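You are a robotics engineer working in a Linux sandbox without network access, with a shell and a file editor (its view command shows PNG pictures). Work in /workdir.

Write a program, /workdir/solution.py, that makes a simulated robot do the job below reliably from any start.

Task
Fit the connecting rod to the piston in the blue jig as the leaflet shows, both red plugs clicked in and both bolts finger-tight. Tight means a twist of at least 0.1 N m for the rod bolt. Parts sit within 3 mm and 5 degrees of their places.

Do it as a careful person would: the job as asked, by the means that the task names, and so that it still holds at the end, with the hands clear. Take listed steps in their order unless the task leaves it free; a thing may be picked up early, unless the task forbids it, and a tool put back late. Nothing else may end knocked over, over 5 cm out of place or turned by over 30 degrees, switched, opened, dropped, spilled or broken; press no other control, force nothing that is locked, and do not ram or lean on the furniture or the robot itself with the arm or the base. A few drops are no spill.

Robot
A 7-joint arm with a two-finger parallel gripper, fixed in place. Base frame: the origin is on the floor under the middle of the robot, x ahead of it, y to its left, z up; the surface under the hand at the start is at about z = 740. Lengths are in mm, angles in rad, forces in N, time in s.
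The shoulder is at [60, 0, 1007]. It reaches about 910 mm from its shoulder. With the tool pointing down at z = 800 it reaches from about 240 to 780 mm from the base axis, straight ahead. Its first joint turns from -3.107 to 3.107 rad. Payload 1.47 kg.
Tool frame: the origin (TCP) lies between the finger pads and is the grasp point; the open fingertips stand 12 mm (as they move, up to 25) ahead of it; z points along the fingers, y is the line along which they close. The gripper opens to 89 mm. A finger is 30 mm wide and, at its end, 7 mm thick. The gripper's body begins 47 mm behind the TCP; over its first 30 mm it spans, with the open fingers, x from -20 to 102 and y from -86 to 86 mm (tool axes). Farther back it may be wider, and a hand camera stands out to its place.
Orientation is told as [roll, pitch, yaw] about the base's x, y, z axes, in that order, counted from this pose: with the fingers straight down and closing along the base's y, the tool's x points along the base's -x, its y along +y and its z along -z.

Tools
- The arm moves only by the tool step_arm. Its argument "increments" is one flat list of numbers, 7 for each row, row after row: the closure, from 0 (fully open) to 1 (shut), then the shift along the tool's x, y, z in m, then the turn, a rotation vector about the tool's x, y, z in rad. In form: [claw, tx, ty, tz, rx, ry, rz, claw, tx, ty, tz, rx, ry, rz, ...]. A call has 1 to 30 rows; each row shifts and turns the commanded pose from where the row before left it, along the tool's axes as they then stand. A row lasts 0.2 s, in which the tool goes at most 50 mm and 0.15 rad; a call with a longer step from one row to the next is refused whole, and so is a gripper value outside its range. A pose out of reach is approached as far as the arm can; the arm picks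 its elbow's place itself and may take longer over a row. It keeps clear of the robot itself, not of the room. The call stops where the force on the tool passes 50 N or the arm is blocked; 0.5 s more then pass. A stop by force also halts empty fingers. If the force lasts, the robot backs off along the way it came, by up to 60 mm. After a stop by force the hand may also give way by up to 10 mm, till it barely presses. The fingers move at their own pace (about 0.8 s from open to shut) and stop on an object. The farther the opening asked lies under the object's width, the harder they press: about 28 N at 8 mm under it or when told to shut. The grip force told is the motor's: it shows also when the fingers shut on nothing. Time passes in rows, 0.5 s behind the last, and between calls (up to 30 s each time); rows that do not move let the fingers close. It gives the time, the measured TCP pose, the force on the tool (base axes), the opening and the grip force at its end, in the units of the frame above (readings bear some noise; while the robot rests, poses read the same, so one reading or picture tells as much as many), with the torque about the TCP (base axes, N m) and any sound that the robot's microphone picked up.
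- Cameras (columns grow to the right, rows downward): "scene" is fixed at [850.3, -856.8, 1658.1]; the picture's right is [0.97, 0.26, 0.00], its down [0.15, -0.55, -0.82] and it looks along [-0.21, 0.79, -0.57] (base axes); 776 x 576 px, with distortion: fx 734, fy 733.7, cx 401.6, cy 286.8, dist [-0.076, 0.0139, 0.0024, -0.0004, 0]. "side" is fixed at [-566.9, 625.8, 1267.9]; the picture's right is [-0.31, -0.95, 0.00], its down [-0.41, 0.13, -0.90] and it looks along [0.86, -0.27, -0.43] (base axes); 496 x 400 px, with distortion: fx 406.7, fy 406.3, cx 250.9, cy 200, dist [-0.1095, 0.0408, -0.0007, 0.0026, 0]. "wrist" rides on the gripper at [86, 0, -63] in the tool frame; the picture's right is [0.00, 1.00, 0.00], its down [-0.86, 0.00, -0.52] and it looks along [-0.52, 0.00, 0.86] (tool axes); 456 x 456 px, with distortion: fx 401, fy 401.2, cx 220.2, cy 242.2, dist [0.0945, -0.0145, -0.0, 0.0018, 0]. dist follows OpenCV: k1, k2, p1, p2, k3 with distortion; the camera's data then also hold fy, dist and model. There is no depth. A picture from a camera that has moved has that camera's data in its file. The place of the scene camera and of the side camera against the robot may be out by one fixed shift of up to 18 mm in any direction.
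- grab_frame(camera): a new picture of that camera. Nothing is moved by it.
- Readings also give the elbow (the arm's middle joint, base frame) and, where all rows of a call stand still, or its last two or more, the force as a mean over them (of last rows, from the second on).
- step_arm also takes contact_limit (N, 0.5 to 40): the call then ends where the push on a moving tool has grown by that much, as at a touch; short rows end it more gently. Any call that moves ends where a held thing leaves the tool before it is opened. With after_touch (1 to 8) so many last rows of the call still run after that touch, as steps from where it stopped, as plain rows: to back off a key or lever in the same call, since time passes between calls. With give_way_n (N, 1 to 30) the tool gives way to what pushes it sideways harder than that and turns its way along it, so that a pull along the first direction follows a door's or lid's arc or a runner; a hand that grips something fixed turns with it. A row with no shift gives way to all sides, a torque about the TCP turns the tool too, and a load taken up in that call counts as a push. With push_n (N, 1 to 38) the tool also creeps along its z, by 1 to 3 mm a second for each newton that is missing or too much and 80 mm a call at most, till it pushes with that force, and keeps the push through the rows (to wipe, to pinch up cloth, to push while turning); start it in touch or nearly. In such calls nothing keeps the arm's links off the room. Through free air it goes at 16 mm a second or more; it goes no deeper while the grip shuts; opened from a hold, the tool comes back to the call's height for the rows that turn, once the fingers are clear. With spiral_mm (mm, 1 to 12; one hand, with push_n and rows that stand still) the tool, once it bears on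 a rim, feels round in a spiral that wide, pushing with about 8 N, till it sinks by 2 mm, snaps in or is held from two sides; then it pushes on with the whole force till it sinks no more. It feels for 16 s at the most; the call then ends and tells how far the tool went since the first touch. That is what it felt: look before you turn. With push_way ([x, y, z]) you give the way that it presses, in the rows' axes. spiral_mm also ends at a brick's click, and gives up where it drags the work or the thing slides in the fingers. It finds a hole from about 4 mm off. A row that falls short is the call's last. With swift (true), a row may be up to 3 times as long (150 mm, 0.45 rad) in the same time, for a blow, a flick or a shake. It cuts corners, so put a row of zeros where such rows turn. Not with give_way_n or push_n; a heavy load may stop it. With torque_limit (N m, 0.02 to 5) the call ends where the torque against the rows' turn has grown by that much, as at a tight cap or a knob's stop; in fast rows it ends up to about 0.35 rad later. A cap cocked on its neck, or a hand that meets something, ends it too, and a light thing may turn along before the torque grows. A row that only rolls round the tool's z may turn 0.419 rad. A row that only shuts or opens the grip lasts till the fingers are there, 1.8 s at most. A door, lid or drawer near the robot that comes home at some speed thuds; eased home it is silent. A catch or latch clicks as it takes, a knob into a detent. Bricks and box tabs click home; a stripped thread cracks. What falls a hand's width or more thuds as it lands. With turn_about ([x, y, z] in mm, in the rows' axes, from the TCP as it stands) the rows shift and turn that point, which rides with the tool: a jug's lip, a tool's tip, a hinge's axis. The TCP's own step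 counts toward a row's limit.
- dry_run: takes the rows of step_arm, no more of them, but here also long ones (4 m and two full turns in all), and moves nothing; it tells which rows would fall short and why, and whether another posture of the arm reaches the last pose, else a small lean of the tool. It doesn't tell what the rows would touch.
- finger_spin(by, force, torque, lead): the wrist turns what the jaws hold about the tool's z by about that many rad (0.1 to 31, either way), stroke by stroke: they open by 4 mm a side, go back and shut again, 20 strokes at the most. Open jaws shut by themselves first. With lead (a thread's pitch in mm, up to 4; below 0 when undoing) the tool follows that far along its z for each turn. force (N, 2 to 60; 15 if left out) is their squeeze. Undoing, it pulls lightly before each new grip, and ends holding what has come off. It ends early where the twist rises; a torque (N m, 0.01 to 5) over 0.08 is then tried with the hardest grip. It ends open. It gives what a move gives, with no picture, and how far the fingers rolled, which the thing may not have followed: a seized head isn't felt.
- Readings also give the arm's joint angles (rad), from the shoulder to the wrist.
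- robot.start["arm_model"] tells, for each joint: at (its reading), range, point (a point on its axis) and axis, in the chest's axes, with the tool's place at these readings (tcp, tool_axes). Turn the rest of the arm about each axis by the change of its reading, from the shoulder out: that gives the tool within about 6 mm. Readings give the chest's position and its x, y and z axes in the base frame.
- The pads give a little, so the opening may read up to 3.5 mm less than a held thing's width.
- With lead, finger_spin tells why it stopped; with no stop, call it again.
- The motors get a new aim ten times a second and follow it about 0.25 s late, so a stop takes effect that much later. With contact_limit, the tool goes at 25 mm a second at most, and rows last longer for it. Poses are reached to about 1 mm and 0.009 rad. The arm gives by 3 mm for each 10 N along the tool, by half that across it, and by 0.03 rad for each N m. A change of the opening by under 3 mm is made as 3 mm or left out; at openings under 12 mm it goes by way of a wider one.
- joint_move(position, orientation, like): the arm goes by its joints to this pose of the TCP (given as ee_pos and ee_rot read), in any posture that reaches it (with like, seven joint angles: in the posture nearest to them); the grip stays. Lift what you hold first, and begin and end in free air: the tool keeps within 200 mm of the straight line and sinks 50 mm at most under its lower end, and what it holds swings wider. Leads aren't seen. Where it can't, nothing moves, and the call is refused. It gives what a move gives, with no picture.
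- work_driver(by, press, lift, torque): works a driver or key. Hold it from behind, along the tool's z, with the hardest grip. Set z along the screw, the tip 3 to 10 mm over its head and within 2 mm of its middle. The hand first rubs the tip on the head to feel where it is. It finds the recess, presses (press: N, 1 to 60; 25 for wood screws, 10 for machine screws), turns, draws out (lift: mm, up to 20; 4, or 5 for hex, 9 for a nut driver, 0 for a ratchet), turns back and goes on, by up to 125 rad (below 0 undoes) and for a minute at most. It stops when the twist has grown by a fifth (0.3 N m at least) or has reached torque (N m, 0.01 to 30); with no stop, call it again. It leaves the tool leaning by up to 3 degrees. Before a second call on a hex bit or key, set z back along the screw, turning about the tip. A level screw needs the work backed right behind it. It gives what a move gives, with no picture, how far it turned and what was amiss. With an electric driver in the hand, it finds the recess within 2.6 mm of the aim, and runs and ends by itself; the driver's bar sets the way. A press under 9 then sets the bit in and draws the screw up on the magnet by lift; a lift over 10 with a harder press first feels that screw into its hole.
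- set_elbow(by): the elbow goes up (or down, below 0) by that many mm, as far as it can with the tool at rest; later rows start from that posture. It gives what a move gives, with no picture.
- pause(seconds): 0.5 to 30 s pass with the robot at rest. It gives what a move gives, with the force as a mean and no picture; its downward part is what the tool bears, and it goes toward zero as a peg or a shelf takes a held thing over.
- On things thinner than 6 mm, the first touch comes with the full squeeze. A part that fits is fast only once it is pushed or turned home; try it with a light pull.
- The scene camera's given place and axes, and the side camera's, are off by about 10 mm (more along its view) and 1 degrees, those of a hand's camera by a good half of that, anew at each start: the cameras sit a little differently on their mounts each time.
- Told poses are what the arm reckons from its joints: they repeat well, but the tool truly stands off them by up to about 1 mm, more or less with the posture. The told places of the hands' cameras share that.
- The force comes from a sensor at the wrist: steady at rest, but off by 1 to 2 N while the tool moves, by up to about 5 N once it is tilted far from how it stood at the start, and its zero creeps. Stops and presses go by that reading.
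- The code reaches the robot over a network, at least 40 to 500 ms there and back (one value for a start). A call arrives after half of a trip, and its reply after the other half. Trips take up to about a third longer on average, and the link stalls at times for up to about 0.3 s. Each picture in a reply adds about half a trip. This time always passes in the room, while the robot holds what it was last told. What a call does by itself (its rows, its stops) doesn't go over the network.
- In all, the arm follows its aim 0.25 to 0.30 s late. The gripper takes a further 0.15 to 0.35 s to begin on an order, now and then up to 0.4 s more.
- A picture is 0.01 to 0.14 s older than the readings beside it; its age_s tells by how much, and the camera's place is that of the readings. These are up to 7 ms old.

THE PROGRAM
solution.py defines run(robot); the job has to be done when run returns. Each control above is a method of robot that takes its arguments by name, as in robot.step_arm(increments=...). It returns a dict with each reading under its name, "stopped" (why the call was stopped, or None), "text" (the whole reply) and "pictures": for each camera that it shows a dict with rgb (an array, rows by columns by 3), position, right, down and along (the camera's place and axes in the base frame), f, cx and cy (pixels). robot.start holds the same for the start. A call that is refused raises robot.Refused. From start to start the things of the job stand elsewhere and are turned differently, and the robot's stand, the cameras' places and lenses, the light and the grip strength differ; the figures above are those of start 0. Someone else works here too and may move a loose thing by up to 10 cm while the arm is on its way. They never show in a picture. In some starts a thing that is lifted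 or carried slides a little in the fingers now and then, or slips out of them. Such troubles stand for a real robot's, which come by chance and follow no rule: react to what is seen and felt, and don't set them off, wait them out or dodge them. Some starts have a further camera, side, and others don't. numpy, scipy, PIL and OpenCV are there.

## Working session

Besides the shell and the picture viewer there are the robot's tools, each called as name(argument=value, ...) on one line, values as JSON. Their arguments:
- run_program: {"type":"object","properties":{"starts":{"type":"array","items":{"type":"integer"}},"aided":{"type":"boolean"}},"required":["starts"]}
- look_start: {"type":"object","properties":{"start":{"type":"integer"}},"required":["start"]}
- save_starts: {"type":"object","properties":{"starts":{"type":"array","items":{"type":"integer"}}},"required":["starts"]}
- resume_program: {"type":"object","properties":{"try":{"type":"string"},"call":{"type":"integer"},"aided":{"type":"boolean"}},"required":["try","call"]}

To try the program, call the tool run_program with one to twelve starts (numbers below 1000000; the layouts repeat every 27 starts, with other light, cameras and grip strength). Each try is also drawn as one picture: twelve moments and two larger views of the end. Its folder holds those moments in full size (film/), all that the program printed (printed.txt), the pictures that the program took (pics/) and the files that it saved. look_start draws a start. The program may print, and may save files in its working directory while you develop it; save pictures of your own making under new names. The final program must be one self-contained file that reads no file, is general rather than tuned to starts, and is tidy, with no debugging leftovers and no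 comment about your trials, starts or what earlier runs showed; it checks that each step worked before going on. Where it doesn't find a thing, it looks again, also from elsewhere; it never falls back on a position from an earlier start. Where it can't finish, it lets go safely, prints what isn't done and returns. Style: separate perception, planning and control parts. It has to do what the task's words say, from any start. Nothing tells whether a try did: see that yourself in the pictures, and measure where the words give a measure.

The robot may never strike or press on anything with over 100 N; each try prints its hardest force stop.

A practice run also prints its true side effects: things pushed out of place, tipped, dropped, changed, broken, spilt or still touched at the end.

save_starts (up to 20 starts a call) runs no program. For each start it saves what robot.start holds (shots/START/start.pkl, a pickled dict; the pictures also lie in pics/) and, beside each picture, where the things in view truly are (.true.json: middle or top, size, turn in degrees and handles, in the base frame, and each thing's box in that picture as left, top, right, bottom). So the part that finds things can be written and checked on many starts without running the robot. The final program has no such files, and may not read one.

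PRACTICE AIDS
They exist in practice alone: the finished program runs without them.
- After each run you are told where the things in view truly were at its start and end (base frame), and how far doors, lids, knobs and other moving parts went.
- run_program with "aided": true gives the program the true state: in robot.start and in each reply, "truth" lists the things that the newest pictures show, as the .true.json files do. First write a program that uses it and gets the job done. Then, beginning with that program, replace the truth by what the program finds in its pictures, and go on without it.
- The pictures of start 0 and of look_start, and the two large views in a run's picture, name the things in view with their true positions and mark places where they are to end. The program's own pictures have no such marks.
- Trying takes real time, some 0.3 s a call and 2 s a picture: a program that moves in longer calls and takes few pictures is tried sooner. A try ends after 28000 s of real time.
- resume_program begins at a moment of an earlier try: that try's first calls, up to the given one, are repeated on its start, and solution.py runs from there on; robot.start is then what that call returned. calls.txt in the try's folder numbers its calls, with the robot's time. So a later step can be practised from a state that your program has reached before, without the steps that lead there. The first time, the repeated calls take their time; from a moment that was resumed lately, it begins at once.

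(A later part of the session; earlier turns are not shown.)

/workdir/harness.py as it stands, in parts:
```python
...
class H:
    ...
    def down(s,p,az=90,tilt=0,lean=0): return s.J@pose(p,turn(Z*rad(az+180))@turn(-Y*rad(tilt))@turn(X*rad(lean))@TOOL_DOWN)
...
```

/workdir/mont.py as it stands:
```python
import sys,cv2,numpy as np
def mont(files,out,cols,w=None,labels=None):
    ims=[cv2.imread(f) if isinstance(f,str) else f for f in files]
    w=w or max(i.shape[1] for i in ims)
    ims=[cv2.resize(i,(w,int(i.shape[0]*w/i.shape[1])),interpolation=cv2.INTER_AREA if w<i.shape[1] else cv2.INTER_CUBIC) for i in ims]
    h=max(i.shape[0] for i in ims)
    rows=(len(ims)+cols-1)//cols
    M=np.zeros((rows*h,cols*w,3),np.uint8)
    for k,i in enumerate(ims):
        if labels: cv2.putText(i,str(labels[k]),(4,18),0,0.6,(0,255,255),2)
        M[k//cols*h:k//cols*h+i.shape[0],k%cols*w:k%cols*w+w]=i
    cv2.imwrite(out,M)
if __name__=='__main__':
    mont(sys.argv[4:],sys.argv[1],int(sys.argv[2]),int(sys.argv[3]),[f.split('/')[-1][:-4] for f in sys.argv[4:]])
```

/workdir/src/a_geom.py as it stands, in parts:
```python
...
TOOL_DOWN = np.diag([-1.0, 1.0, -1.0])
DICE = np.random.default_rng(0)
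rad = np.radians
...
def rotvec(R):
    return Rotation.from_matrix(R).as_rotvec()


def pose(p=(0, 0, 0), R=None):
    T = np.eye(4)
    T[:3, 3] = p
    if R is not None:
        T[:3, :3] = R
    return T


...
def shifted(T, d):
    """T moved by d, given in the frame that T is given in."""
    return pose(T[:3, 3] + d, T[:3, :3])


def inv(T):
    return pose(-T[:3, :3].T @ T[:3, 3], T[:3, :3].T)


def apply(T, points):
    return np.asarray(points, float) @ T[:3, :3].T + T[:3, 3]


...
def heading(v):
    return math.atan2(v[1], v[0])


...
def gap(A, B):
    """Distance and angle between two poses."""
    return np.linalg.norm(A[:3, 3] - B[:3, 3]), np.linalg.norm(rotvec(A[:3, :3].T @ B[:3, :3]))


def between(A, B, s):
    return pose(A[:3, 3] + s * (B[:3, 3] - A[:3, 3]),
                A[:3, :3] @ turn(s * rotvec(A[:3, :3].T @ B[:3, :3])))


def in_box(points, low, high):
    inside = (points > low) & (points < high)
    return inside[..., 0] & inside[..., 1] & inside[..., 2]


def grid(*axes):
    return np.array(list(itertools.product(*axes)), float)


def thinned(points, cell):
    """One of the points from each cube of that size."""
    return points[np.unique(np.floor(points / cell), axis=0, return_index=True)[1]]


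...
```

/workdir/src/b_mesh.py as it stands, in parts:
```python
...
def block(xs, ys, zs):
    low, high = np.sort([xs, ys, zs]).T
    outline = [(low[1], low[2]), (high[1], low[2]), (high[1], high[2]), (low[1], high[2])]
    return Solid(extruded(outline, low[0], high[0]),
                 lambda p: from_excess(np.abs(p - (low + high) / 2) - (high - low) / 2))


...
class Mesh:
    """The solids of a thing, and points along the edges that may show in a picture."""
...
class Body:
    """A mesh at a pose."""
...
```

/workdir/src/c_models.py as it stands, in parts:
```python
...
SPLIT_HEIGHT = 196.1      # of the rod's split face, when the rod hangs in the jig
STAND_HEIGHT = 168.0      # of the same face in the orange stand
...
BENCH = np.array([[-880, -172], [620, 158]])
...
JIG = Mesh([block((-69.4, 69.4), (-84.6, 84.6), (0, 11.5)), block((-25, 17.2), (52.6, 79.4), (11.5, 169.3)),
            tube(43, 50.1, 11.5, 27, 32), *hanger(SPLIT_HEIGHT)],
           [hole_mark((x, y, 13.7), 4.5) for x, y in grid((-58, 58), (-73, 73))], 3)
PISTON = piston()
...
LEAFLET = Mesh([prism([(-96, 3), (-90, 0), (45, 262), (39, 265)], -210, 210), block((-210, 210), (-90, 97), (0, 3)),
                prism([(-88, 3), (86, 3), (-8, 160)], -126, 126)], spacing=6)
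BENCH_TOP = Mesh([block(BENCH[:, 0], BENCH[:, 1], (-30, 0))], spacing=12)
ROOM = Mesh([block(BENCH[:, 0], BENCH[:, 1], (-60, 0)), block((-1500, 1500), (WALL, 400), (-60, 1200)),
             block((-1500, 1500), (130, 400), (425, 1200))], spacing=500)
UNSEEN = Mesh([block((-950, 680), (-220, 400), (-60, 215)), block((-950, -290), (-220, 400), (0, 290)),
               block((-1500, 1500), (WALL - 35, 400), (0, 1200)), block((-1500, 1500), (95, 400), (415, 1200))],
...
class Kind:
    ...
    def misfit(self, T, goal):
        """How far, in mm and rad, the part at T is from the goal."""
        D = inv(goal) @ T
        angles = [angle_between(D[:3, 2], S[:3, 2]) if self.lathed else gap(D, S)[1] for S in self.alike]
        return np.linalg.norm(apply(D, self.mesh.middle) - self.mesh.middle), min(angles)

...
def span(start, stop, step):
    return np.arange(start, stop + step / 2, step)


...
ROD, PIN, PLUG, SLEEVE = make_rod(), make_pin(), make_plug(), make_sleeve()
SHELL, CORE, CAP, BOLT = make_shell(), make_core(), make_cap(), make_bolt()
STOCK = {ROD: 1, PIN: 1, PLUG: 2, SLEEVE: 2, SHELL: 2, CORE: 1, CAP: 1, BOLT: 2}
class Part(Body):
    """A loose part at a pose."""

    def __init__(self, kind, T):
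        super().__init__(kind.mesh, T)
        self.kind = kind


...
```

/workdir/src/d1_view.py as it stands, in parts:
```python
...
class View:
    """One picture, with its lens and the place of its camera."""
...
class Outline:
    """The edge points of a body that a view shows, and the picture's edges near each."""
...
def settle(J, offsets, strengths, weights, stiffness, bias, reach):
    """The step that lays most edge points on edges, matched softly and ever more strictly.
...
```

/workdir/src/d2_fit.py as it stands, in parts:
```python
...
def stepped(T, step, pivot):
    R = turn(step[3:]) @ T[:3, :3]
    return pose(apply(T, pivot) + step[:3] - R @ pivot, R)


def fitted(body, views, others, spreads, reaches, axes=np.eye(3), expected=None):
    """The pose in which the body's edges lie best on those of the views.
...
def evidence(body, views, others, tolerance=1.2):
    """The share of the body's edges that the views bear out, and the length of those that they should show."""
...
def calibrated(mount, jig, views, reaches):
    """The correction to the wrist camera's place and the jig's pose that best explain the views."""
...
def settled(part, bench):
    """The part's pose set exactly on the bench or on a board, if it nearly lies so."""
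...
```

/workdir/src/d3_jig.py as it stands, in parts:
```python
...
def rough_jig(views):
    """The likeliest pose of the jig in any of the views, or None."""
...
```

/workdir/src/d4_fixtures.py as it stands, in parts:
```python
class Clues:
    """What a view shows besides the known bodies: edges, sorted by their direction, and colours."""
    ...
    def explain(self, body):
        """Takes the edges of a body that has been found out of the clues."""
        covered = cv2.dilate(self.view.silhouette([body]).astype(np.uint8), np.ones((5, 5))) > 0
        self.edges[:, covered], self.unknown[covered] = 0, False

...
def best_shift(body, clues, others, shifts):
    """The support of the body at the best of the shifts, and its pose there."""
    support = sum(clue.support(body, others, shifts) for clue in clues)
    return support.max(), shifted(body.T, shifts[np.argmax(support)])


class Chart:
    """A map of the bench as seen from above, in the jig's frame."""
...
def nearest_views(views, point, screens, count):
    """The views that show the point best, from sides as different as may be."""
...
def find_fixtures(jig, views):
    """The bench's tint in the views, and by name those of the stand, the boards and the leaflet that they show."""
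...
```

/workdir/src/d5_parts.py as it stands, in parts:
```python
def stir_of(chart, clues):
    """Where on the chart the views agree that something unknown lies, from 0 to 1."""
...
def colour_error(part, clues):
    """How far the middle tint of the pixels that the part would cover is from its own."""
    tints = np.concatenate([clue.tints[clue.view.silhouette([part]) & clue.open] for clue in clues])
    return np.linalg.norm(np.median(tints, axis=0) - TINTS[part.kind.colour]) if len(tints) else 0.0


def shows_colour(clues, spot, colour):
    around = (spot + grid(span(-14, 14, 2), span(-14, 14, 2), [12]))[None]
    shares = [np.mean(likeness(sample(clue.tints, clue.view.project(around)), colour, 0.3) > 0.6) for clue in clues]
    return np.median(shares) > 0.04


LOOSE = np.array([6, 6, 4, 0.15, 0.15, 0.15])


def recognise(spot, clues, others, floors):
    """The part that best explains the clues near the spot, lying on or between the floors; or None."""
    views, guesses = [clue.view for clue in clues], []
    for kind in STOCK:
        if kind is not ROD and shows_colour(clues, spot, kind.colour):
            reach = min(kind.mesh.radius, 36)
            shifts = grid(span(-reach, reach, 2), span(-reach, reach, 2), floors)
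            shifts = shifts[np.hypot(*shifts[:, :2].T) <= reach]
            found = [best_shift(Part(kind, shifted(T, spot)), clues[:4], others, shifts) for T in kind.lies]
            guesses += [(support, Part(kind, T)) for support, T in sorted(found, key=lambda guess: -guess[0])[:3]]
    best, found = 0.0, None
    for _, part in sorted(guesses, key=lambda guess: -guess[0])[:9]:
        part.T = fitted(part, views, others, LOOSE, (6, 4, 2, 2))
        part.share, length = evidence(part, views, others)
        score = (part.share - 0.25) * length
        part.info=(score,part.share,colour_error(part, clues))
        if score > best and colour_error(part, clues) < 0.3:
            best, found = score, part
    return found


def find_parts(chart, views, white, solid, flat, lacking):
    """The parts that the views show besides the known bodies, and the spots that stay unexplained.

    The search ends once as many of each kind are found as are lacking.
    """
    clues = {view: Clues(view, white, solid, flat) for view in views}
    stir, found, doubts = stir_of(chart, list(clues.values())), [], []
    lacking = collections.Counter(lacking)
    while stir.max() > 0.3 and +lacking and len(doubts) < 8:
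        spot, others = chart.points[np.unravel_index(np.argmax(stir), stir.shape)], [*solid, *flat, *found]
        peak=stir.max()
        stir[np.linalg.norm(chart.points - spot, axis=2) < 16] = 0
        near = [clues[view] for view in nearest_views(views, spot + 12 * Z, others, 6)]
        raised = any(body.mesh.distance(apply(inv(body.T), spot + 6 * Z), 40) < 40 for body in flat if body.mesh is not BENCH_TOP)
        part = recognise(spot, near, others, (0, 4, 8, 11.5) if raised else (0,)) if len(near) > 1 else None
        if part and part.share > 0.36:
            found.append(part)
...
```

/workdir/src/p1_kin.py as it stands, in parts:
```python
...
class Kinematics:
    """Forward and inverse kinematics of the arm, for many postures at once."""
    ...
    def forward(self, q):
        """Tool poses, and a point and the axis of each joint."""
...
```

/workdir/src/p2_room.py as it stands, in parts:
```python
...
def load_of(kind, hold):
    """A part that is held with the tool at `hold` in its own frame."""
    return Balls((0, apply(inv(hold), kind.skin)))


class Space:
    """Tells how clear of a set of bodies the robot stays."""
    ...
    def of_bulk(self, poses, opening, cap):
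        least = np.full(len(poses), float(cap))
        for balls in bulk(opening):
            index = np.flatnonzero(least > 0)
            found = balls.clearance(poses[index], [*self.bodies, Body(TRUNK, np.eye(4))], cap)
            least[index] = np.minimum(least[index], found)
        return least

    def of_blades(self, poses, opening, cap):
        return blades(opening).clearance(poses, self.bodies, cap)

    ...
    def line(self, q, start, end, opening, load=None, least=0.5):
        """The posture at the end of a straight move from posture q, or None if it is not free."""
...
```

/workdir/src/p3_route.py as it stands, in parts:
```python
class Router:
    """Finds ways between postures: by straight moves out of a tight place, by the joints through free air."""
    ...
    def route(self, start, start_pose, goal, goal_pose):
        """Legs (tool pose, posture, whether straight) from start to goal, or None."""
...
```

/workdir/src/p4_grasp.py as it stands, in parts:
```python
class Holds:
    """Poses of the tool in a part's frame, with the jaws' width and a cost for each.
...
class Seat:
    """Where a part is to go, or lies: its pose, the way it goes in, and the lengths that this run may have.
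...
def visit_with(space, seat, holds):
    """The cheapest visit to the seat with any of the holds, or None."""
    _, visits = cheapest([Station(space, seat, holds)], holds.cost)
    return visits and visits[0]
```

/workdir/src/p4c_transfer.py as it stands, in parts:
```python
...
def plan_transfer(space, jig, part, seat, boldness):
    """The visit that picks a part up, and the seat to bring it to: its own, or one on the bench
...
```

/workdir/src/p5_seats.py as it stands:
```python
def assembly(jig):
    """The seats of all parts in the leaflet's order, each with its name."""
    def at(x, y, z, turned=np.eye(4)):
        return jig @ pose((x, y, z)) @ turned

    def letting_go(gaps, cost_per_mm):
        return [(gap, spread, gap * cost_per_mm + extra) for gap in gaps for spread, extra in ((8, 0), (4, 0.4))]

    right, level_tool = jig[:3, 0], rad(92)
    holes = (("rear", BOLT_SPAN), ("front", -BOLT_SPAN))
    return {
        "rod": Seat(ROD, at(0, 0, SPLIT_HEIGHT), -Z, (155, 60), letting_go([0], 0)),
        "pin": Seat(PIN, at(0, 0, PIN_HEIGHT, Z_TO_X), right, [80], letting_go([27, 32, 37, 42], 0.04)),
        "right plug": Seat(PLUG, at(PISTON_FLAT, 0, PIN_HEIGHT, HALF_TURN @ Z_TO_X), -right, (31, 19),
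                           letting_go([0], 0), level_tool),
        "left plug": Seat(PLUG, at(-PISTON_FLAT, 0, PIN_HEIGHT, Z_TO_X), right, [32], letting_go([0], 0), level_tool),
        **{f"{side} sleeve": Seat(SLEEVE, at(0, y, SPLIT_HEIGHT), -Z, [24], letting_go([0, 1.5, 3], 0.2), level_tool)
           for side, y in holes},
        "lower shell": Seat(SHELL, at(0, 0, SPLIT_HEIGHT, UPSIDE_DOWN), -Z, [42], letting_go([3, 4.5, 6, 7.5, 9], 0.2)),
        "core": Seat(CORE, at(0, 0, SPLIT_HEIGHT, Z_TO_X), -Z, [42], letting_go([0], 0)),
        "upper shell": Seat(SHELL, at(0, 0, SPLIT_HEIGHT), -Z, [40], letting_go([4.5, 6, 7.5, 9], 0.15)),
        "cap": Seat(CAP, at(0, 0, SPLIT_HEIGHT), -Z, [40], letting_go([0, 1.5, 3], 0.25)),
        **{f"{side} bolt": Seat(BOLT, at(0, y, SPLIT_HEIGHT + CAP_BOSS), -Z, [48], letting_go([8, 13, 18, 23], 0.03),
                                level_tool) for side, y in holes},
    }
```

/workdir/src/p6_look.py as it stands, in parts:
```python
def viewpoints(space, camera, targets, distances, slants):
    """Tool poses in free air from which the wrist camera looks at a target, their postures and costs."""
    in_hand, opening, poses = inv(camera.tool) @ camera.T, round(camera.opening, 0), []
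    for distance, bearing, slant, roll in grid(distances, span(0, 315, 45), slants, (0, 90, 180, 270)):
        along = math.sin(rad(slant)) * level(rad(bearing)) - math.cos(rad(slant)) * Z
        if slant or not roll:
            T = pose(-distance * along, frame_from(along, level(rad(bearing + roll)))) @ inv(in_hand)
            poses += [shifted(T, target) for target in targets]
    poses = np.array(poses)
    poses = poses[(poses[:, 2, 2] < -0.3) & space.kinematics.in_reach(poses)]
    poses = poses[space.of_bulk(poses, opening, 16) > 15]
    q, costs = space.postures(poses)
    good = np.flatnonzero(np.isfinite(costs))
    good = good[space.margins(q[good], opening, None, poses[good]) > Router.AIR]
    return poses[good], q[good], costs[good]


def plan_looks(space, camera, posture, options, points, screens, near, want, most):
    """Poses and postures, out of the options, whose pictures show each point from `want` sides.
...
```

```bash
cd /workdir; python - <<'E'
s=open('src/d5_parts.py').read()
i=s.index('LOOSE = ')
s=s[:i]+'''LOOSE = np.array([6, 6, 4, 0.15, 0.15, 0.15])


def convincing(kind):
    """The share of its edges that has to show, for a part to be believed; its colour may speak for it."""
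    return 0.33 if kind.colour == "grey" else 0.27


def recognise(spot, clues, others, floors):
    """The part that best explains the clues near the spot, lying on or between the floors; or None."""
    views, guesses = [clue.view for clue in clues], []
    for kind in STOCK:
        if kind is not ROD and shows_colour(clues, spot, kind.colour):
            reach = min(kind.mesh.radius, 36)
            shifts = grid(span(-reach, reach, 2), span(-reach, reach, 2), floors)
            shifts = shifts[np.hypot(*shifts[:, :2].T) <= reach]
            found = [best_shift(Part(kind, shifted(T, spot)), clues[:4], others, shifts) for T in kind.lies]
            guesses += [(support, Part(kind, T)) for support, T in sorted(found, key=lambda guess: -guess[0])[:3]]
    best, found = 0.0, None
    for _, part in sorted(guesses, key=lambda guess: -guess[0])[:9]:
        part.T = fitted(part, views, others, LOOSE, (6, 4, 2, 2))
        part.share, length = evidence(part, views, others)
        score = (part.share - 0.24) * length
        if score > best and part.share > convincing(part.kind) and colour_error(part, clues) < 0.3:
            best, found = score, part
    return found


def find_parts(chart, views, white, solid, flat, lacking):
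    """The parts that the views show besides the known bodies, and the spots that stay unexplained.

    Faint traces are followed only while parts are lacking.
    """
    clues = {view: Clues(view, white, solid, flat) for view in views}
    stir, found, doubts = stir_of(chart, list(clues.values())), [], []
    lacking = collections.Counter(lacking)
    while stir.max() > (0.3 if +lacking else 0.55) and len(doubts) < (8 if +lacking else 3):
        spot, others = chart.points[np.unravel_index(np.argmax(stir), stir.shape)], [*solid, *flat, *found]
        stir[np.linalg.norm(chart.points - spot, axis=2) < 16] = 0
        near = [clues[view] for view in nearest_views(views, spot + 12 * Z, others, 6)]
        raised = any(body.mesh.distance(apply(inv(body.T), spot + 6 * Z), 40) < 40
                     for body in flat if body.mesh is not BENCH_TOP)
        part = recognise(spot, near, others, (0, 4, 8, 11.5) if raised else (0,)) if len(near) > 1 else None
        if part is None:
            doubts.append(spot)
            continue
        found.append(part)
        lacking[part.kind] -= 1
        for height in (5, 15, 26):
            stir[part.mesh.distance(apply(inv(part.T), chart.points + height * Z), 20) < 18] = 0
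        for clue in clues.values():
            clue.explain(part)
    return found, doubts


'''
open('src/d5_parts.py','w').write(s)
s=open('src/c_models.py').read()
s=s.replace('''    """A loose part at a pose."""

    def __init__(self, kind, T):
        super().__init__(kind.mesh, T)
        self.kind = kind
''','''    """A part at a pose, with the share of its edges that pictures have borne out."""

    def __init__(self, kind, T):
        super().__init__(kind.mesh, T)
        self.kind, self.share = kind, 0.0
''')
s=s.replace('''UNSEEN = Mesh([block((-950, 680), (-220, 400), (-60, 215)), block((-950, -290), (-220, 400), (0, 290)),''',
'''LEFT_END = Mesh([block((-950, -340), (-172, 400), (0, 280))], spacing=500)
UNSEEN = Mesh([block((-950, 680), (-220, 400), (-60, 215)), block((-950, -290), (-220, 400), (0, 290)),''')
open('src/c_models.py','w').write(s)
s=open('src/p5_seats.py').read()
s=s.replace("Seat(SLEEVE, at(0, y, SPLIT_HEIGHT),","Seat(SLEEVE, at(0, y, SPLIT_HEIGHT + 0.8),")
open('src/p5_seats.py','w').write(s)
s=open('src/p6_look.py').read()
s=s.replace("poses = poses[space.of_bulk(poses, opening, 16) > 15]","poses = poses[(space.of_bulk(poses, 88.0, 16) > 15) & (space.of_blades(poses, 88.0, 16) > 15)]")
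open('src/p6_look.py','w').write(s)
E
cat > src/d6_scene.py <<'E'
def best_fit(kind, starts, views, others, spreads, axes=np.eye(3), expected=None):
    """The part, fitted from each of the starting poses, that the views bear out best."""
    parts = [Part(kind, fitted(Part(kind, T), views, others, spreads, (10, 5, 3, 2), axes, expected)) for T in starts]
    for part in parts:
        part.share = evidence(part, views, others)[0]
    return max(parts, key=lambda part: part.share)


def between_pads(part, view, others, searching=False):
    """The part as the view shows it, if it can only have slid or swivelled between the pads."""
    axes, middle = view.tool[:3, :3], part.mesh.middle
    moves = grid((-5, 0, 5), [0], (-5, 0, 5), [0], (-0.4, 0, 0.4), [0]) if searching else np.zeros((1, 6))
    starts = [stepped(part.T, np.kron(np.eye(2), axes) @ move, middle) for move in moves]
    return best_fit(part.kind, starts, [view], others, [1.5, 0.3, 1.5, 0.01, 0.08, 0.01], axes)


def common_shift(bodies, view, others):
    """The small shift of all the bodies that lays their edges best on those of the view."""
    outlines = [Outline(view, body, [*(other for other in others if other is not body), *view.fingers])
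                for body in bodies]
    rows = [(outline.pull, *outline.search(4), outline.weights) for outline in outlines]
    return settle(*map(np.concatenate, zip(*rows)), np.eye(3) / 0.5 ** 2, np.zeros(3), 4)[0]


class Scene:
    """What is known of the bench: the jig, the fixtures, the loose parts and, by their seats, the fitted ones."""

    def __init__(self, jig):
        self.jig, self.white = jig, np.zeros(2)
        self.jig_body, self.piston = Body(JIG, jig), Body(PISTON, jig)
        self.fixtures, self.loose, self.fitted = {}, [], {}

    def bodies(self, *without):
        known = [self.jig_body, self.piston, *self.fixtures.values(), *self.loose, *self.fitted.values()]
        return [body for body in known if body not in without]

    def obstacles(self, *without):
        unseen = [] if "leaflet" in self.fixtures else [Body(LEFT_END, self.jig)]
        return [*self.bodies(*without), *unseen, Body(ROOM, self.jig)]

    def lacking(self):
        known = collections.Counter(part.kind for part in [*self.loose, *self.fitted.values()])
        return collections.Counter(STOCK) - known

    def chart_fixtures(self, views):
        self.white, found = find_fixtures(self.jig, views)
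        self.fixtures.update(found)
        if "stand" in self.fixtures and self.lacking()[ROD]:
            self.loose.append(Part(ROD, self.fixtures["stand"].T @ pose((0, 0, STAND_HEIGHT))))

    def confirm(self, part, views):
        """Fits a loose part to the views, or forgets it if they don't show it; tells which."""
        found = best_fit(part.kind, [part.T], views, self.bodies(part), LOOSE * 0.6)
        if found.share < convincing(part.kind):
            self.loose.remove(part)
            return False
        part.T, part.share = settled(found, self.jig[2, 3]), found.share
        return True

    def review(self, views):
        """Brings the loose parts up to date with the views; gives the spots that stay unexplained."""
        for part in [part for part in self.loose if part.kind is not ROD]:
            near = nearest_views(views, part.middle, self.bodies(part), 5)
            if len(near) > 1:
                self.confirm(part, near)
        flat = [self.jig_body, Body(BENCH_TOP, self.jig), *(b for b in self.fixtures.values() if b.mesh is not LEAFLET)]
        lacking = {kind: count for kind, count in self.lacking().items() if kind is not ROD}
        found, doubts = find_parts(Chart(self.jig), views, self.white, self.bodies(*flat), flat, lacking)
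        for part in found:
            part.T = settled(part, self.jig[2, 3])
        self.loose += found
        return doubts

    def candidates(self, seat):
        """The loose parts that could fill the seat: the surest first, and of these the one that is turned most like it."""
        parts = sorted((part for part in self.loose if part.kind is seat.kind), key=lambda part: -part.share)
        wanted = STOCK[seat.kind] - sum(part.kind is seat.kind for part in self.fitted.values())
        return sorted(parts[:wanted], key=lambda part: seat.kind.misfit(part.T, seat.T)[1]) + parts[wanted:]


E
cat > src/q1_arm.py <<'E'
# ======================================================================================
# Control
# ======================================================================================

class Setback(Exception):
    """A step did not go as planned."""


class Arm:
    """Moves the robot. `aim` is the pose that it was last told to take, `T` the one it measures."""

    FULLY_OPEN = 88.8

    def __init__(self, robot):
        self.robot, self.kinematics, self.clicks = robot, Kinematics(robot.start), 0
        self._note(robot.start)
        self.aim, self.asked = self.T, self.opening

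    def _note(self, reply):
        self.T = pose(reply["ee_pos"], Rotation.from_euler("xyz", reply["ee_rot"]).as_matrix() @ TOOL_DOWN)
        self.q = np.array(reply["joint angles"])
        self.force = np.array(reply.get("mean force", reply["contact_force"]))
        self.opening, self.stopped = reply["opening"], reply.get("stopped")
        sounds = [line for line in reply.get("text", "").splitlines() if line.startswith("heard")]
        self.clicks += any("snap" in sound or "click" in sound for sound in sounds)

    def _step(self, rows, **options):
        closure = float(np.clip(1 - self.asked / self.FULLY_OPEN, 0, 1))
        try:
            self._note(self.robot.step_arm(increments=[float(v) for row in rows for v in (closure, *row)], **options))
        except self.robot.Refused as refusal:
            raise Setback(f"a move was refused ({refusal})")

    @staticmethod
    def _row(start, end):
        D = inv(start) @ end
        return np.concatenate([D[:3, 3] / 1000, rotvec(D[:3, :3])])

    def rest(self, rows=3):
        self._step([np.zeros(6)] * rows)

    def set_jaws(self, opening):
        self.asked = opening
        self.rest(1)

    def slide(self, goal, step, touch):
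        """Goes straight to the goal, by step mm a row, or till the force has grown by touch; tells if it got there."""
        start = self.aim
        distance, angle = gap(start, goal)
        count = max(1, math.ceil(distance / step), math.ceil(angle / (0.008 * step)))
        path = [between(start, goal, i / count) for i in range(count + 1)]
        rows = [self._row(a, b) for a, b in zip(path, path[1:])]
        for first in range(0, count, 30):
            self._step(rows[first:first + 30], contact_limit=touch)
            if self.stopped:
                share = np.dot(self.T[:3, 3] - start[:3, 3], goal[:3, 3] - start[:3, 3]) / max(distance, 1e-6) ** 2
                on_line = "measured one" not in self.stopped and distance > 200 * angle
                self.aim = between(start, goal, share) if on_line else self.T
                return False
        self.aim = goal
        return True

    def shift(self, by, step, touch):
        return self.slide(shifted(self.aim, by), step, touch)

    def true_up(self):
        """Takes out what the tool, at rest in free air, stands off its aim."""
        distance, angle = gap(self.T, self.aim)
        if (distance > 0.8 or angle > 0.012) and distance < 8 and angle < 0.1:
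            self._step([self._row(self.T, self.aim), np.zeros(6), np.zeros(6)])

    def feel_in(self, way, force, spiral):
        """Presses along the way, and feels round in a spiral for the hole."""
        self._step([np.zeros(6)] * 5, push_n=force, spiral_mm=spiral, push_way=(way @ self.aim[:3, :3]).tolist())
        self.aim = self.T

    def screw(self, angle, torque):
        """Turns what is between the jaws, stroke by stroke; tells whether the twist rose to the torque."""
        self._note(self.robot.finger_spin(by=angle, force=15, lead=math.copysign(0.05, angle), torque=torque))
        self.aim, self.asked = self.T, self.opening
        return "torque asked for" in (self.stopped or "")

    def swing(self, goal, posture, stride=1.0):
        """Goes by the joints to the posture, in legs short enough to keep to the checked way."""
        start = self.q
        count = max(1, math.ceil(np.max(np.abs(posture - start) * [1, 1, 1, 1, 1, 1, 0.6]) / stride))
        for i in range(1, count + 1):
            q = start + (posture - start) * i / count
            T = goal if i == count else self.kinematics.forward(q)[0][0]
            angles = Rotation.from_matrix(T[:3, :3] @ TOOL_DOWN).as_euler("xyz")
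            try:
                self._note(self.robot.joint_move(position=T[:3, 3].tolist(), orientation=angles.tolist(),
                                                 like=q.tolist()))
            except self.robot.Refused as refusal:
                if stride < 0.3:
                    raise Setback(f"the arm found no way ({refusal})")
                return self.swing(goal, posture, stride / 2)
            self.aim = self.T if self.stopped else T
            if self.stopped:
                raise Setback(f"the arm was stopped on its way ({self.stopped})")

    def travel(self, bodies, goal, posture, load=None):
        """Goes to the goal by a way that keeps clear of the bodies."""
        router = Router(Space(self.kinematics, bodies), round(self.opening, 0), load)
        legs = router.route(self.q, self.aim, posture, goal)
        if legs is None:
            raise Setback("there is no free way for the arm")
        for T, q, straight in legs:
            if not straight:
                self.swing(T, q)
            elif not self.slide(T, 5.0, 12):
                raise Setback(f"the arm was stopped on its way ({self.stopped})")

    def picture(self, mount):
        self.rest(2)
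        view = View(self.robot.grab_frame(camera="wrist")["pictures"]["wrist"], self.T, self.opening)
        view.T = view.told @ mount
        return view


E
cat > src/q2_lookout.py <<'E'
class Lookout:
    """Takes the wrist camera to where it is needed, and keeps the scene up to date."""

    def __init__(self, arm):
        self.arm, self.mount, self.scene = arm, np.eye(4), None
        self.camera = View(arm.robot.start["pictures"]["wrist"], arm.T, arm.opening)

    def picture(self):
        self.camera = self.arm.picture(self.mount)
        return self.camera

    def tour(self, obstacles, points, screens, targets, distances, want, most, slants=(0, 20, 40)):
        """Pictures, aimed at the targets from the distances, that show each of the points from `want` sides."""
        space, camera, views = Space(self.arm.kinematics, obstacles), copy.copy(self.camera), []
        camera.opening = self.arm.opening
        options = viewpoints(space, camera, targets, distances, slants)
        for T, q in plan_looks(space, camera, self.arm.q, options, points, screens, np.mean(distances[:2]), want, most):
            self.arm.travel(obstacles, T, q)
            views.append(self.picture())
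        return views

    def close_look(self, body, count=2, slants=(20, 40)):
        scene = self.scene
        points = apply(body.T, thinned(body.mesh.points, body.mesh.radius))
        return self.tour(scene.obstacles(), points, scene.bodies(body), [body.middle], (170, 230, 310), count, count, slants)

    def _look_round_for_jig(self):
        kinematics = self.arm.kinematics
        for face in sorted(span(-1.5, 1.5, 0.5), key=lambda face: abs(face - self.arm.q[0])):
            q = np.array([face, -0.3, 0, 1.7, 0, np.pi - 1.4, 0])
            self.arm.travel([], kinematics.forward(q)[0][0], q)
            jig = rough_jig([self.picture()])
            if jig is not None:
                return jig
        raise Setback("the blue jig is nowhere to be seen")

    def _look_over_bench(self, jig, obstacles, screens):
        return self.tour(obstacles, apply(jig, grid(span(-460, 600, 40), span(-160, 140, 50), [10])), screens,
                         apply(jig, grid(span(-400, 500, 100), (0, 70), [0])), (330, 400), 3.5, 16)

    def survey(self, use_fixed_cameras):
        """Finds the jig, the true place of the wrist camera, and all that stands on the bench."""
        pictures = self.arm.robot.start["pictures"]
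        jig = rough_jig([View(picture) for picture in pictures.values()]) if use_fixed_cameras else None
        jig = self._look_round_for_jig() if jig is None else jig
        corners, middle = thinned(JIG.points, 50), np.array([0, 0, 70])
        views = self.tour([Body(UNSEEN, jig)], apply(jig, corners), [], [apply(jig, middle)], (300, 380), 4, 4)
        jig = rough_jig(views)
        if jig is None:
            raise Setback("the blue jig is not where it seemed to be")
        self.mount, jig = calibrated(self.mount, jig, views, (24, 16, 8, 4, 2, 2))
        views += self._look_over_bench(jig, [Body(UNSEEN, jig)], [Body(JIG, jig)])
        self.mount, jig = calibrated(self.mount, jig, views, (4, 2, 2))
        scene = Scene(jig)
        scene.chart_fixtures(views)
        close = self.tour([*scene.obstacles(), Body(LOW_THINGS, jig)], apply(jig, corners), scene.bodies(scene.jig_body),
                          apply(jig, grid([0], [0], (60, 165))), (150, 200), 4, 5, (20, 40, 60))
        self.mount, jig = calibrated(self.mount, jig, views + close, (4, 2, 2))
        self.scene = Scene(jig)
        self.scene.chart_fixtures(views + close)
        self._follow_up(self.scene.review(views + close))

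    def _follow_up(self, doubts, kind=None):
        """Looks closely at unexplained spots, as long as parts (of the kind) are lacking."""
        for spot in doubts[:4]:
            if self.scene.lacking()[kind] if kind else self.scene.lacking():
                self.scene.review(self.close_look(Part(PIN, pose(spot + 12 * Z)), 3))

    def search(self, kind, around=None):
        """Looks for parts of a kind: near a place, or else all over the bench."""
        scene = self.scene
        obstacles = [*scene.obstacles(), Body(LOW_THINGS, scene.jig)]
        if around is None:
            views = self._look_over_bench(scene.jig, obstacles, scene.bodies())
            scene.chart_fixtures(views)
        else:
            middle = apply(inv(scene.jig), around) * [1, 1, 0] + 10 * Z
            points = middle + grid(span(-120, 120, 30), span(-120, 120, 30), [0])
            points = points[in_box(points, [*BENCH[0], 0], [*BENCH[1], 20]) & (np.linalg.norm(points - middle, axis=1) < 125)]
            targets = apply(scene.jig, middle + grid((-50, 0, 50), (-50, 0, 50), [0]))
            views = self.tour(obstacles, apply(scene.jig, points), scene.bodies(), targets, (280, 350), 3.5, 6)
        self._follow_up(scene.review(views), kind)

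    def locate(self, seat):
        """A loose part for the seat, freshly measured, and the views of it."""
        scene, searched = self.scene, False
        for _ in range(6):
            if scene.candidates(seat):
                part = scene.candidates(seat)[0]
                views = self.close_look(part)
                if scene.confirm(part, views) if views else part:
                    return part, views
                self.search(seat.kind, part.middle)
            elif not searched:
                self.search(seat.kind)
                searched = True
        raise Setback(f"no {seat.kind.name} is to be seen")


E
cat > src/q3_handler.py <<'E'
class Load:
    """A part in the hand.

    `hold` is the tool's pose in the part's frame, `bias` the error with which the wrist camera
    alone sees the part there, and `origin` the visit at which it was picked up.
    """

    def __init__(self, kind, hold, bias, opening, origin):
        self.kind, self.hold, self.bias, self.opening, self.origin = kind, hold, bias, opening, origin

    @property
    def balls(self):
        return load_of(self.kind, self.hold)

    def part_at(self, tool):
        return Part(self.kind, tool @ inv(self.hold))


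class Handler:
    """Picks parts up, carries them and sets them down."""

    def __init__(self, arm, lookout):
        self.arm, self.lookout, self.scene, self.load = arm, lookout, lookout.scene, None

    def space(self, *without):
        return Space(self.arm.kinematics, self.scene.obstacles(*without))

    def approach(self, visit):
        """Brings the empty hand to where it goes in for the visit."""
        self.arm.set_jaws(visit.opening)
        self.arm.travel(self.scene.obstacles(), visit.empty, visit.empty_q)

    def pick(self, part, views, visit):
        arm, scene = self.arm, self.scene
        self.approach(visit)
        planned, views = part.T, [*views, self.lookout.picture()]
        share, length = evidence(best_fit(part.kind, [part.T], views[-1:], scene.bodies(part), LOOSE * 0.3),
                                 views[-1:], scene.bodies(part))
        if share < 0.2 and length > 15:
            raise Setback(f"the {part.kind.name} is no longer there")
        arm.true_up()
        if not arm.slide(visit.tool, 3, 5) and gap(arm.T, visit.tool)[0] > 2.5:
            arm.slide(visit.empty, 4, 12)
            raise Setback(f"the hand met something on its way to the {part.kind.name}")
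        view = self.lookout.picture()
        part.T = fitted(part, [*views, view, view], scene.bodies(part), [1, 1, 1, 0.02, 0.02, 0.02], (4, 2))
        in_hand = inv(arm.T) @ part.T @ inv(planned) @ visit.tool @ inv(visit.hold)
        seen = inv(arm.T) @ between_pads(Part(part.kind, arm.T @ in_hand), view, scene.bodies(part)).T
        bias, hold = seen @ inv(in_hand), inv(shifted(in_hand, -Y * apply(in_hand, part.mesh.middle)[1]))
        arm.set_jaws(0)
        if not min(visit.width - 5, 3) < arm.opening < visit.width + 3.5:
            self.leave(visit)
            raise Setback(f"the jaws did not close on the {part.kind.name} as they should")
        scene.loose.remove(part)
        self.load = Load(part.kind, hold, bias, arm.opening, visit)
        if not arm.shift(visit.loaded[:3, 3] - visit.tool[:3, 3], 4, 14) or not self.holds_load():
            raise Setback(f"the {part.kind.name} did not come up")

    def holds_load(self):
        return self.load is not None and self.arm.opening > 0.5 * self.load.opening

    def carry(self, seat, alike=None):
        """Brings the load to where it goes in at the seat, and gives that visit."""
        load = self.load
        visit = visit_with(self.space(), seat, Holds(load.hold, load.origin.width), alike)
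        if visit is None:
            raise Setback(f"the {load.kind.name} cannot be brought to its place as it is held")
        if gap(self.arm.aim, visit.loaded) < (6, 0.1) and gap(self.arm.aim, visit.loaded)[1] < 0.1:
            self.arm.slide(visit.loaded, 3, 12)
        else:
            self.arm.travel(self.scene.obstacles(), visit.loaded, visit.loaded_q, load.balls)
        if not self.holds_load():
            raise Setback(f"the {load.kind.name} slipped out")
        return visit

    def sight_load(self, view):
        """Corrects the hold by what the view shows of the load; tells whether it had slid."""
        load, others = self.load, self.scene.bodies()
        expected = Part(load.kind, view.tool @ load.bias @ inv(load.hold))
        seen = between_pads(expected, view, others)
        if seen.share < 0.3:
            seen = max(seen, between_pads(expected, view, others, True), key=lambda part: part.share - 0.1 * (part is not seen))
        distance, angle = load.kind.misfit(seen.T, expected.T)
        if seen.share < 0.2 or (distance < 0.7 and angle < rad(1.5)):
            return False
        load.hold = inv(seen.T) @ view.tool @ load.bias
        return True

    def line_up(self, seat):
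        """Carries the load to its seat and aims it by sight; gives the visit as corrected."""
        visit = self.carry(seat)
        view = self.lookout.picture()
        scene = self.scene
        if self.sight_load(view):
            visit = self.carry(seat)
        marks = [scene.jig_body, scene.piston, *(part for part in scene.fitted.values() if part.kind in (ROD, CAP))]
        shift = common_shift(marks, view, [*scene.bodies(), self.load.part_at(view.tool)])
        visit.tool, visit.loaded, visit.empty = (shifted(T, shift) for T in (visit.tool, visit.loaded, visit.empty))
        self.arm.true_up()
        return visit

    def advance(self, visit, way, beyond, touch):
        """Goes in at the visit till a touch, at most so far beyond it; tells how far short of it the tool stays."""
        if self.short_of(visit, way) < 16 or self.arm.slide(shifted(visit.tool, -way * 14), 2.5, touch):
            self.arm.slide(shifted(visit.tool, way * beyond), 1.2, touch)
        return self.short_of(visit, way)

    def short_of(self, visit, way):
        return (visit.tool[:3, 3] - self.arm.T[:3, 3]) @ way

    def leave(self, visit):
        self.load = None
        self.arm.set_jaws(visit.opening)
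        self.arm.shift(visit.empty[:3, 3] - visit.tool[:3, 3], 4, 10)

    def set_down(self, visit):
        """Lowers the load onto what is under it and lets it go, as a loose part."""
        if self.advance(visit, -Z, 5, 4) > 6:
            self.arm.slide(visit.loaded, 4, 12)
            raise Setback(f"something is in the way of the {self.load.kind.name}")
        part = self.load.part_at(self.arm.T)
        part.T, part.share = settled(part, self.scene.jig[2, 3]), 1.0
        self.scene.loose.append(part)
        self.leave(visit)

    def fetch(self, seat, boldness):
        """Takes a part in such a way that it can go to the seat, by way of the bench if need be."""
        for _ in range(4):
            part, views = self.lookout.locate(seat)
            plan = plan_transfer(self.space(part), self.scene.jig, part, seat, boldness)
            if plan is None:
                raise Setback(f"there is no way to take the {part.kind.name}")
            visit, goal = plan
            self.pick(part, views, visit)
            if goal is seat:
                return
            self.set_down(self.carry(goal))
        raise Setback(f"no good hold on the {seat.kind.name} was found")

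    def recover(self):
        """Ends with an empty hand: puts a load back where it came from, or looks for one that was lost."""
        arm, load = self.arm, self.load
        arm.rest(4)
        if self.holds_load():
            if gap(arm.aim, load.origin.tool)[0] > gap(load.origin.loaded, load.origin.tool)[0] + 3:
                arm.travel(self.scene.obstacles(), load.origin.loaded, load.origin.loaded_q, load.balls)
            self.set_down(load.origin)
        elif load is not None:
            self.load = None
            lost = load.part_at(load.origin.tool if load.kind is ROD else arm.T)
            if load.kind is ROD:
                self.scene.loose.append(lost)
            else:
                self.lookout.search(load.kind, lost.middle)


E
cat > src/q4_job.py <<'E'
class Job:
    """Works through the leaflet: brings each part to its seat, makes it fast, and checks it."""

    TRIES = 7
    TIGHT = 0.15

    def __init__(self, arm, lookout):
        self.arm, self.lookout, self.scene, self.handler = arm, lookout, lookout.scene, Handler(arm, lookout)
        self.to_do = assembly(self.scene.jig)

    def work(self):
        for name, seat in list(self.to_do.items()):
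            for attempt in range(self.TRIES):
                try:
                    self.handler.recover() if attempt else None
                    self.fit(name, seat, 0.5 * attempt)
                    break
                except Setback as setback:
                    print(f"{name}: {setback}")
            else:
                return
            del self.to_do[name]

    def fit(self, name, seat, boldness):
        if name not in self.scene.fitted:
            self.handler.fetch(seat, boldness)
            visit = self.handler.line_up(seat)
            (self.click_in if seat.kind is PLUG else self.put_in)(visit, seat)
            self.scene.fitted[name] = Part(seat.kind, seat.short(visit.gap if seat.kind is PIN else 0))
            self.handler.leave(visit)
        if seat.kind is PIN:
            self.push_home(name, seat, boldness)
        elif seat.kind is BOLT:
            self.check(name, seat, 9)
            self.tighten(name, seat, boldness)
        elif name == "lower shell":
            self.check(name, seat, 4, rad(25))
            self.level(name, seat, boldness)
        if seat.kind not in (PIN, PLUG):
            self.check(name, seat)

    def put_in(self, visit, seat):
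        """Lowers or slides the load into its seat, and feels for the hole if it lands on the rim."""
        arm, handler = self.arm, self.handler
        heavy = seat.kind in (ROD, PIN)
        beyond = 0 if seat.kind in (PIN, BOLT) else visit.gap + 3
        short = handler.advance(visit, seat.way, beyond, 8 if heavy else 4)
        for spiral in (3, 5):
            if short > 2.2 and handler.holds_load():
                arm.feel_in(seat.way, 8 if heavy else 6, spiral)
                short = handler.short_of(visit, seat.way)
        if short > 2.2 or not handler.holds_load():
            self.back_out(visit, seat)

    def click_in(self, visit, seat):
        """Presses a plug in, ever harder, till it clicks."""
        arm, handler, clicks = self.arm, self.handler, self.arm.clicks
        handler.advance(visit, seat.way, 6, 8)
        for force in (12, 22, 36):
            if arm.clicks == clicks and handler.holds_load():
                arm.feel_in(seat.way, force, 2.5)
        if arm.clicks == clicks:
            self.back_out(visit, seat)
        arm.rest(2)
        arm.shift(arm.force / 6, 1.5, 20)

    def back_out(self, visit, seat):
        self.arm.shift(-seat.way * ((self.arm.aim[:3, 3] - visit.loaded[:3, 3]) @ seat.way), 3, 25)
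        raise Setback("it does not go in")

    def touch_visit(self, name, seat, holds, boldness):
        """Brings the empty hand to a fitted part, to work on it with one of the holds."""
        part = self.scene.fitted[name]
        holds.cost = holds.cost + boldness * DICE.random(len(holds))
        visit = visit_with(self.handler.space(part), seat, holds, np.eye(4)[None])
        if visit is None:
            raise Setback("the hand cannot get at it")
        return visit

    def push_home(self, name, seat, boldness):
        """Pushes the pin to the piston's middle with the fingertips."""
        arm, handler = self.arm, self.handler
        visit = self.touch_visit(name, Seat(PIN, seat.T, seat.way, [seat.options[-1][0] + 8], [(3, 0, 0)]), pin_pushes(), boldness)
        self.step_back()
        arm.set_jaws(visit.width)
        arm.travel(self.scene.obstacles(), visit.loaded, visit.loaded_q)
        arm.rest(2)
        arm.true_up()
        short = handler.advance(visit, seat.way, 2, 20) + visit.gap
        self.scene.fitted[name].T = seat.short(max(short, 0))
        arm.shift(-seat.way * 16, 3, 20)
        if short > 2.8:
            raise Setback(f"it sticks {short:.0f} mm short of its place")

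    def step_back(self):
        """Takes the hand to where the jaws may open and close freely."""

    def level(self, name, seat, boldness):
        """Presses both ends of the lower shell flush with the rod's split face."""
        arm, handler = self.arm, self.handler
        visit = self.touch_visit(name, Seat(SHELL, seat.T, -Z, [25], [(2, 0, 0)]), shell_presses(), boldness)
        arm.set_jaws(visit.width)
        arm.travel(self.scene.obstacles(), visit.loaded, visit.loaded_q)
        arm.rest(2)
        arm.true_up()
        handler.advance(visit, -Z, 5, 5)
        arm.slide(visit.loaded, 4, 10)

    def tighten(self, name, seat, boldness):
        """Screws a bolt in with the fingers till it is tight."""
        arm = self.arm
        visit = self.touch_visit(name, Seat(BOLT, seat.T, -Z, [35], [(0, 0, 0)]), bolt_turns(self.handler.space(), seat), boldness)
        arm.set_jaws(visit.width)
        for _ in range(4):
            arm.travel(self.scene.obstacles(), visit.loaded, visit.loaded_q)
            arm.rest(2)
            arm.true_up()
            if not arm.slide(visit.tool, 2, 5) and self.handler.short_of(visit, -Z) > 2:
                arm.slide(visit.loaded, 4, 10)
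                raise Setback("the fingers do not get round its head")
            tight = any(arm.screw(12, self.TIGHT) for _ in range(4))
            arm.set_jaws(visit.width)
            arm.shift(Z * 35, 4, 10)
            if tight:
                return
        raise Setback("it does not get tight")

    def check(self, name, seat, slack=2.2, slant=rad(4)):
        """Looks whether a part sits in its seat; if not, it counts as loose again."""
        scene, part = self.scene, self.scene.fitted[name]
        views = self.lookout.close_look(part, 2, (40, 60))
        starts = [seat.short(rise) for rise in (0, 3, 6, 10)]
        found = best_fit(seat.kind, starts, views, scene.bodies(part), [2, 2, 3, 0.1, 0.1, 0.1])
        distance, angle = seat.kind.misfit(found.T, seat.T)
        if found.share > 0.22 and distance < slack and angle < slant:
            part.T = found.T if slack > 3 else seat.T
            return
        del scene.fitted[name]
        if found.share > 0.22:
            scene.loose.append(found)
        raise Setback(f"it sits {distance:.1f} mm and {math.degrees(angle):.0f} degrees off")

    def withdraw(self):
        """Empties the hand and draws the arm back from the bench."""
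        self.handler.recover()
        q = np.array([heading(self.scene.jig[:3, 3]), -0.2, 0, 1.95, 0, np.pi - 1.75, 0])
        self.arm.travel(self.scene.obstacles(), self.arm.kinematics.forward(q)[0][0], q)


def run(robot):
    arm = Arm(robot)
    lookout = Lookout(arm)
    for attempt in range(3):
        try:
            lookout.survey(use_fixed_cameras=attempt == 0)
            break
        except Setback as setback:
            print(f"survey: {setback}")
    if lookout.scene is None:
        print("Not done: nothing was fitted, as the jig was not found.")
        return
    job = Job(arm, lookout)
    job.work()
    try:
        job.withdraw()
    except Setback as setback:
        print(f"withdrawing: {setback}")
    print(f"Not done: {', '.join(job.to_do)}." if job.to_do else "All parts are fitted.")
E
cat v/plan_a.txt v/plan_b.txt | grep -c .; cat v/plan_?.txt | grep "NO\|LOOP"; grep "^0 lower" v/plan_a.txt
```

```text
66
0 lower shell LOOP
0 lower shell  [398.  99.] pick tilt 45 lean  -0 cam   86 w 23.7 op 13 | put 1.1 tilt 45 lean  -0 cam  105 gap 0 STAGE [  60. -127.    0.] t 5.5 0.2 J LJ
0 lower shell  [  60. -127.] pick tilt  0 lean   0 cam  -75 w 23.7 op 13 | put 0.0 tilt  0 lean   0 cam  -45 gap 0 STAGE [  60. -127.    0.] t 7.0 0.0 J J
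0 lower shell  [  60. -127.] pick tilt  0 lean   0 cam  -45 w 23.7 op 13 | put 0.0 tilt  0 lean   0 cam  -45 gap 0 STAGE [  60. -127.    0.] t 7.0 0.0 J J
0 lower shell  [  60. -127.] pick tilt  0 lean   0 cam  -45 w 23.7 op 13 | put 0.0 tilt  0 lean   0 cam  -45 gap 0 STAGE [  60. -127.    0.] t 7.1 0.0 J J
0 lower shell LOOP
```

```bash
cd /workdir; export OMP_NUM_THREADS=1; python - <<'E'
exec(open('/workdir/lib.py').read())
for st in range(27):
    J,F,P=pickle.load(open(f'/workdir/v/scene_{st}.pkl','rb'))
    print(st,len(P),[(apply(inv(J),T[:3,3]).round()[:2].tolist(),round(T[2,2],1)) for n,T in P if n=='shell'], [(n,apply(inv(J),T[:3,3]).round().tolist()) for n,T in P] if st==0 else '')
E
```

```text
0 12 [([398.0, 98.0], np.float64(1.0)), ([156.0, 94.0], np.float64(-1.0))] [('plug', [275.0, -107.0, 27.0]), ('plug', [-205.0, -30.0, 27.0]), ('core', [434.0, -108.0, 28.0]), ('bolt', [-288.0, -135.0, 12.0]), ('pin', [-265.0, 41.0, 23.0]), ('shell', [398.0, 98.0, -1.0]), ('cap', [424.0, 2.0, -0.0]), ('sleeve', [-100.0, 79.0, 6.0]), ('sleeve', [-61.0, 126.0, 7.0]), ('bolt', [-216.0, 139.0, 9.0]), ('sleeve', [620.0, -178.0, 6.0]), ('shell', [156.0, 94.0, 26.0])]
1 11 [([363.0, 42.0], np.float64(1.0)), ([374.0, 117.0], np.float64(-1.0))] 
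2 11 [([411.0, 59.0], np.float64(1.0)), ([-54.0, -116.0], np.float64(-1.0))] 
3 11 [([171.0, -151.0], np.float64(-1.0)), ([390.0, 61.0], np.float64(1.0))] 
4 11 [([365.0, -33.0], np.float64(1.0)), ([126.0, -138.0], np.float64(-1.0))] 
5 11 [([374.0, 110.0], np.float64(1.0)), ([300.0, -12.0], np.float64(-1.0))] 
6 11 [([478.0, -29.0], np.float64(-1.0)), ([411.0, 10.0], np.float64(1.0))] 
7 11 [([380.0, -4.0], np.float64(1.0)), ([190.0, -121.0], np.float64(-1.0))] 
8 11 [([148.0, -99.0], np.float64(-1.0)), ([402.0, 50.0], np.float64(1.0))] 
9 11 [([380.0, 32.0], np.float64(1.0)), ([450.0, 71.0], np.float64(-1.0))] 
10 11 [([507.0, 44.0], np.float64(-1.0)), ([345.0, 27.0], np.float64(1.0))] 
11 11 [([481.0, 87.0], np.float64(-1.0)), ([364.0, 48.0], np.float64(1.0))] 
12 11 [([393.0, 48.0], np.float64(1.0)), ([65.0, 107.0], np.float64(-1.0))] 
13 11 [([193.0, -113.0], np.float64(-1.0)), ([389.0, -49.0], np.float64(1.0))] 
14 11 [([494.0, -71.0], np.float64(-1.0)), ([396.0, 24.0], np.float64(1.0))] 
15 11 [([359.0, 54.0], np.float64(1.0)), ([430.0, 107.0], np.float64(-1.0))] 
16 11 [([406.0, 48.0], np.float64(1.0)), ([105.0, -125.0], np.float64(-1.0))] 
17 11 [([424.0, -103.0], np.float64(-1.0)), ([388.0, 95.0], np.float64(1.0))] 
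18 11 [([389.0, 32.0], np.float64(1.0)), ([334.0, -31.0], np.float64(-0.9))] 
19 11 [([74.0, -121.0], np.float64(-1.0)), ([401.0, 5.0], np.float64(1.0))] 
20 11 [([419.0, -39.0], np.float64(1.0)), ([89.0, -135.0], np.float64(-1.0))] 
21 11 [([375.0, -17.0], np.float64(1.0)), ([58.0, 120.0], np.float64(-1.0))] 
22 11 [([208.0, -157.0], np.float64(-1.0)), ([415.0, 27.0], np.float64(1.0))] 
23 11 [([370.0, 50.0], np.float64(1.0)), ([470.0, 34.0], np.float64(-1.0))] 
24 11 [([456.0, -41.0], np.float64(-1.0)), ([403.0, 114.0], np.float64(1.0))] 
25 11 [([378.0, 59.0], np.float64(1.0)), ([466.0, 37.0], np.float64(-1.0))] 
26 11 [([395.0, 5.0], np.float64(1.0)), ([2.0, 130.0], np.float64(-1.0))] 
```

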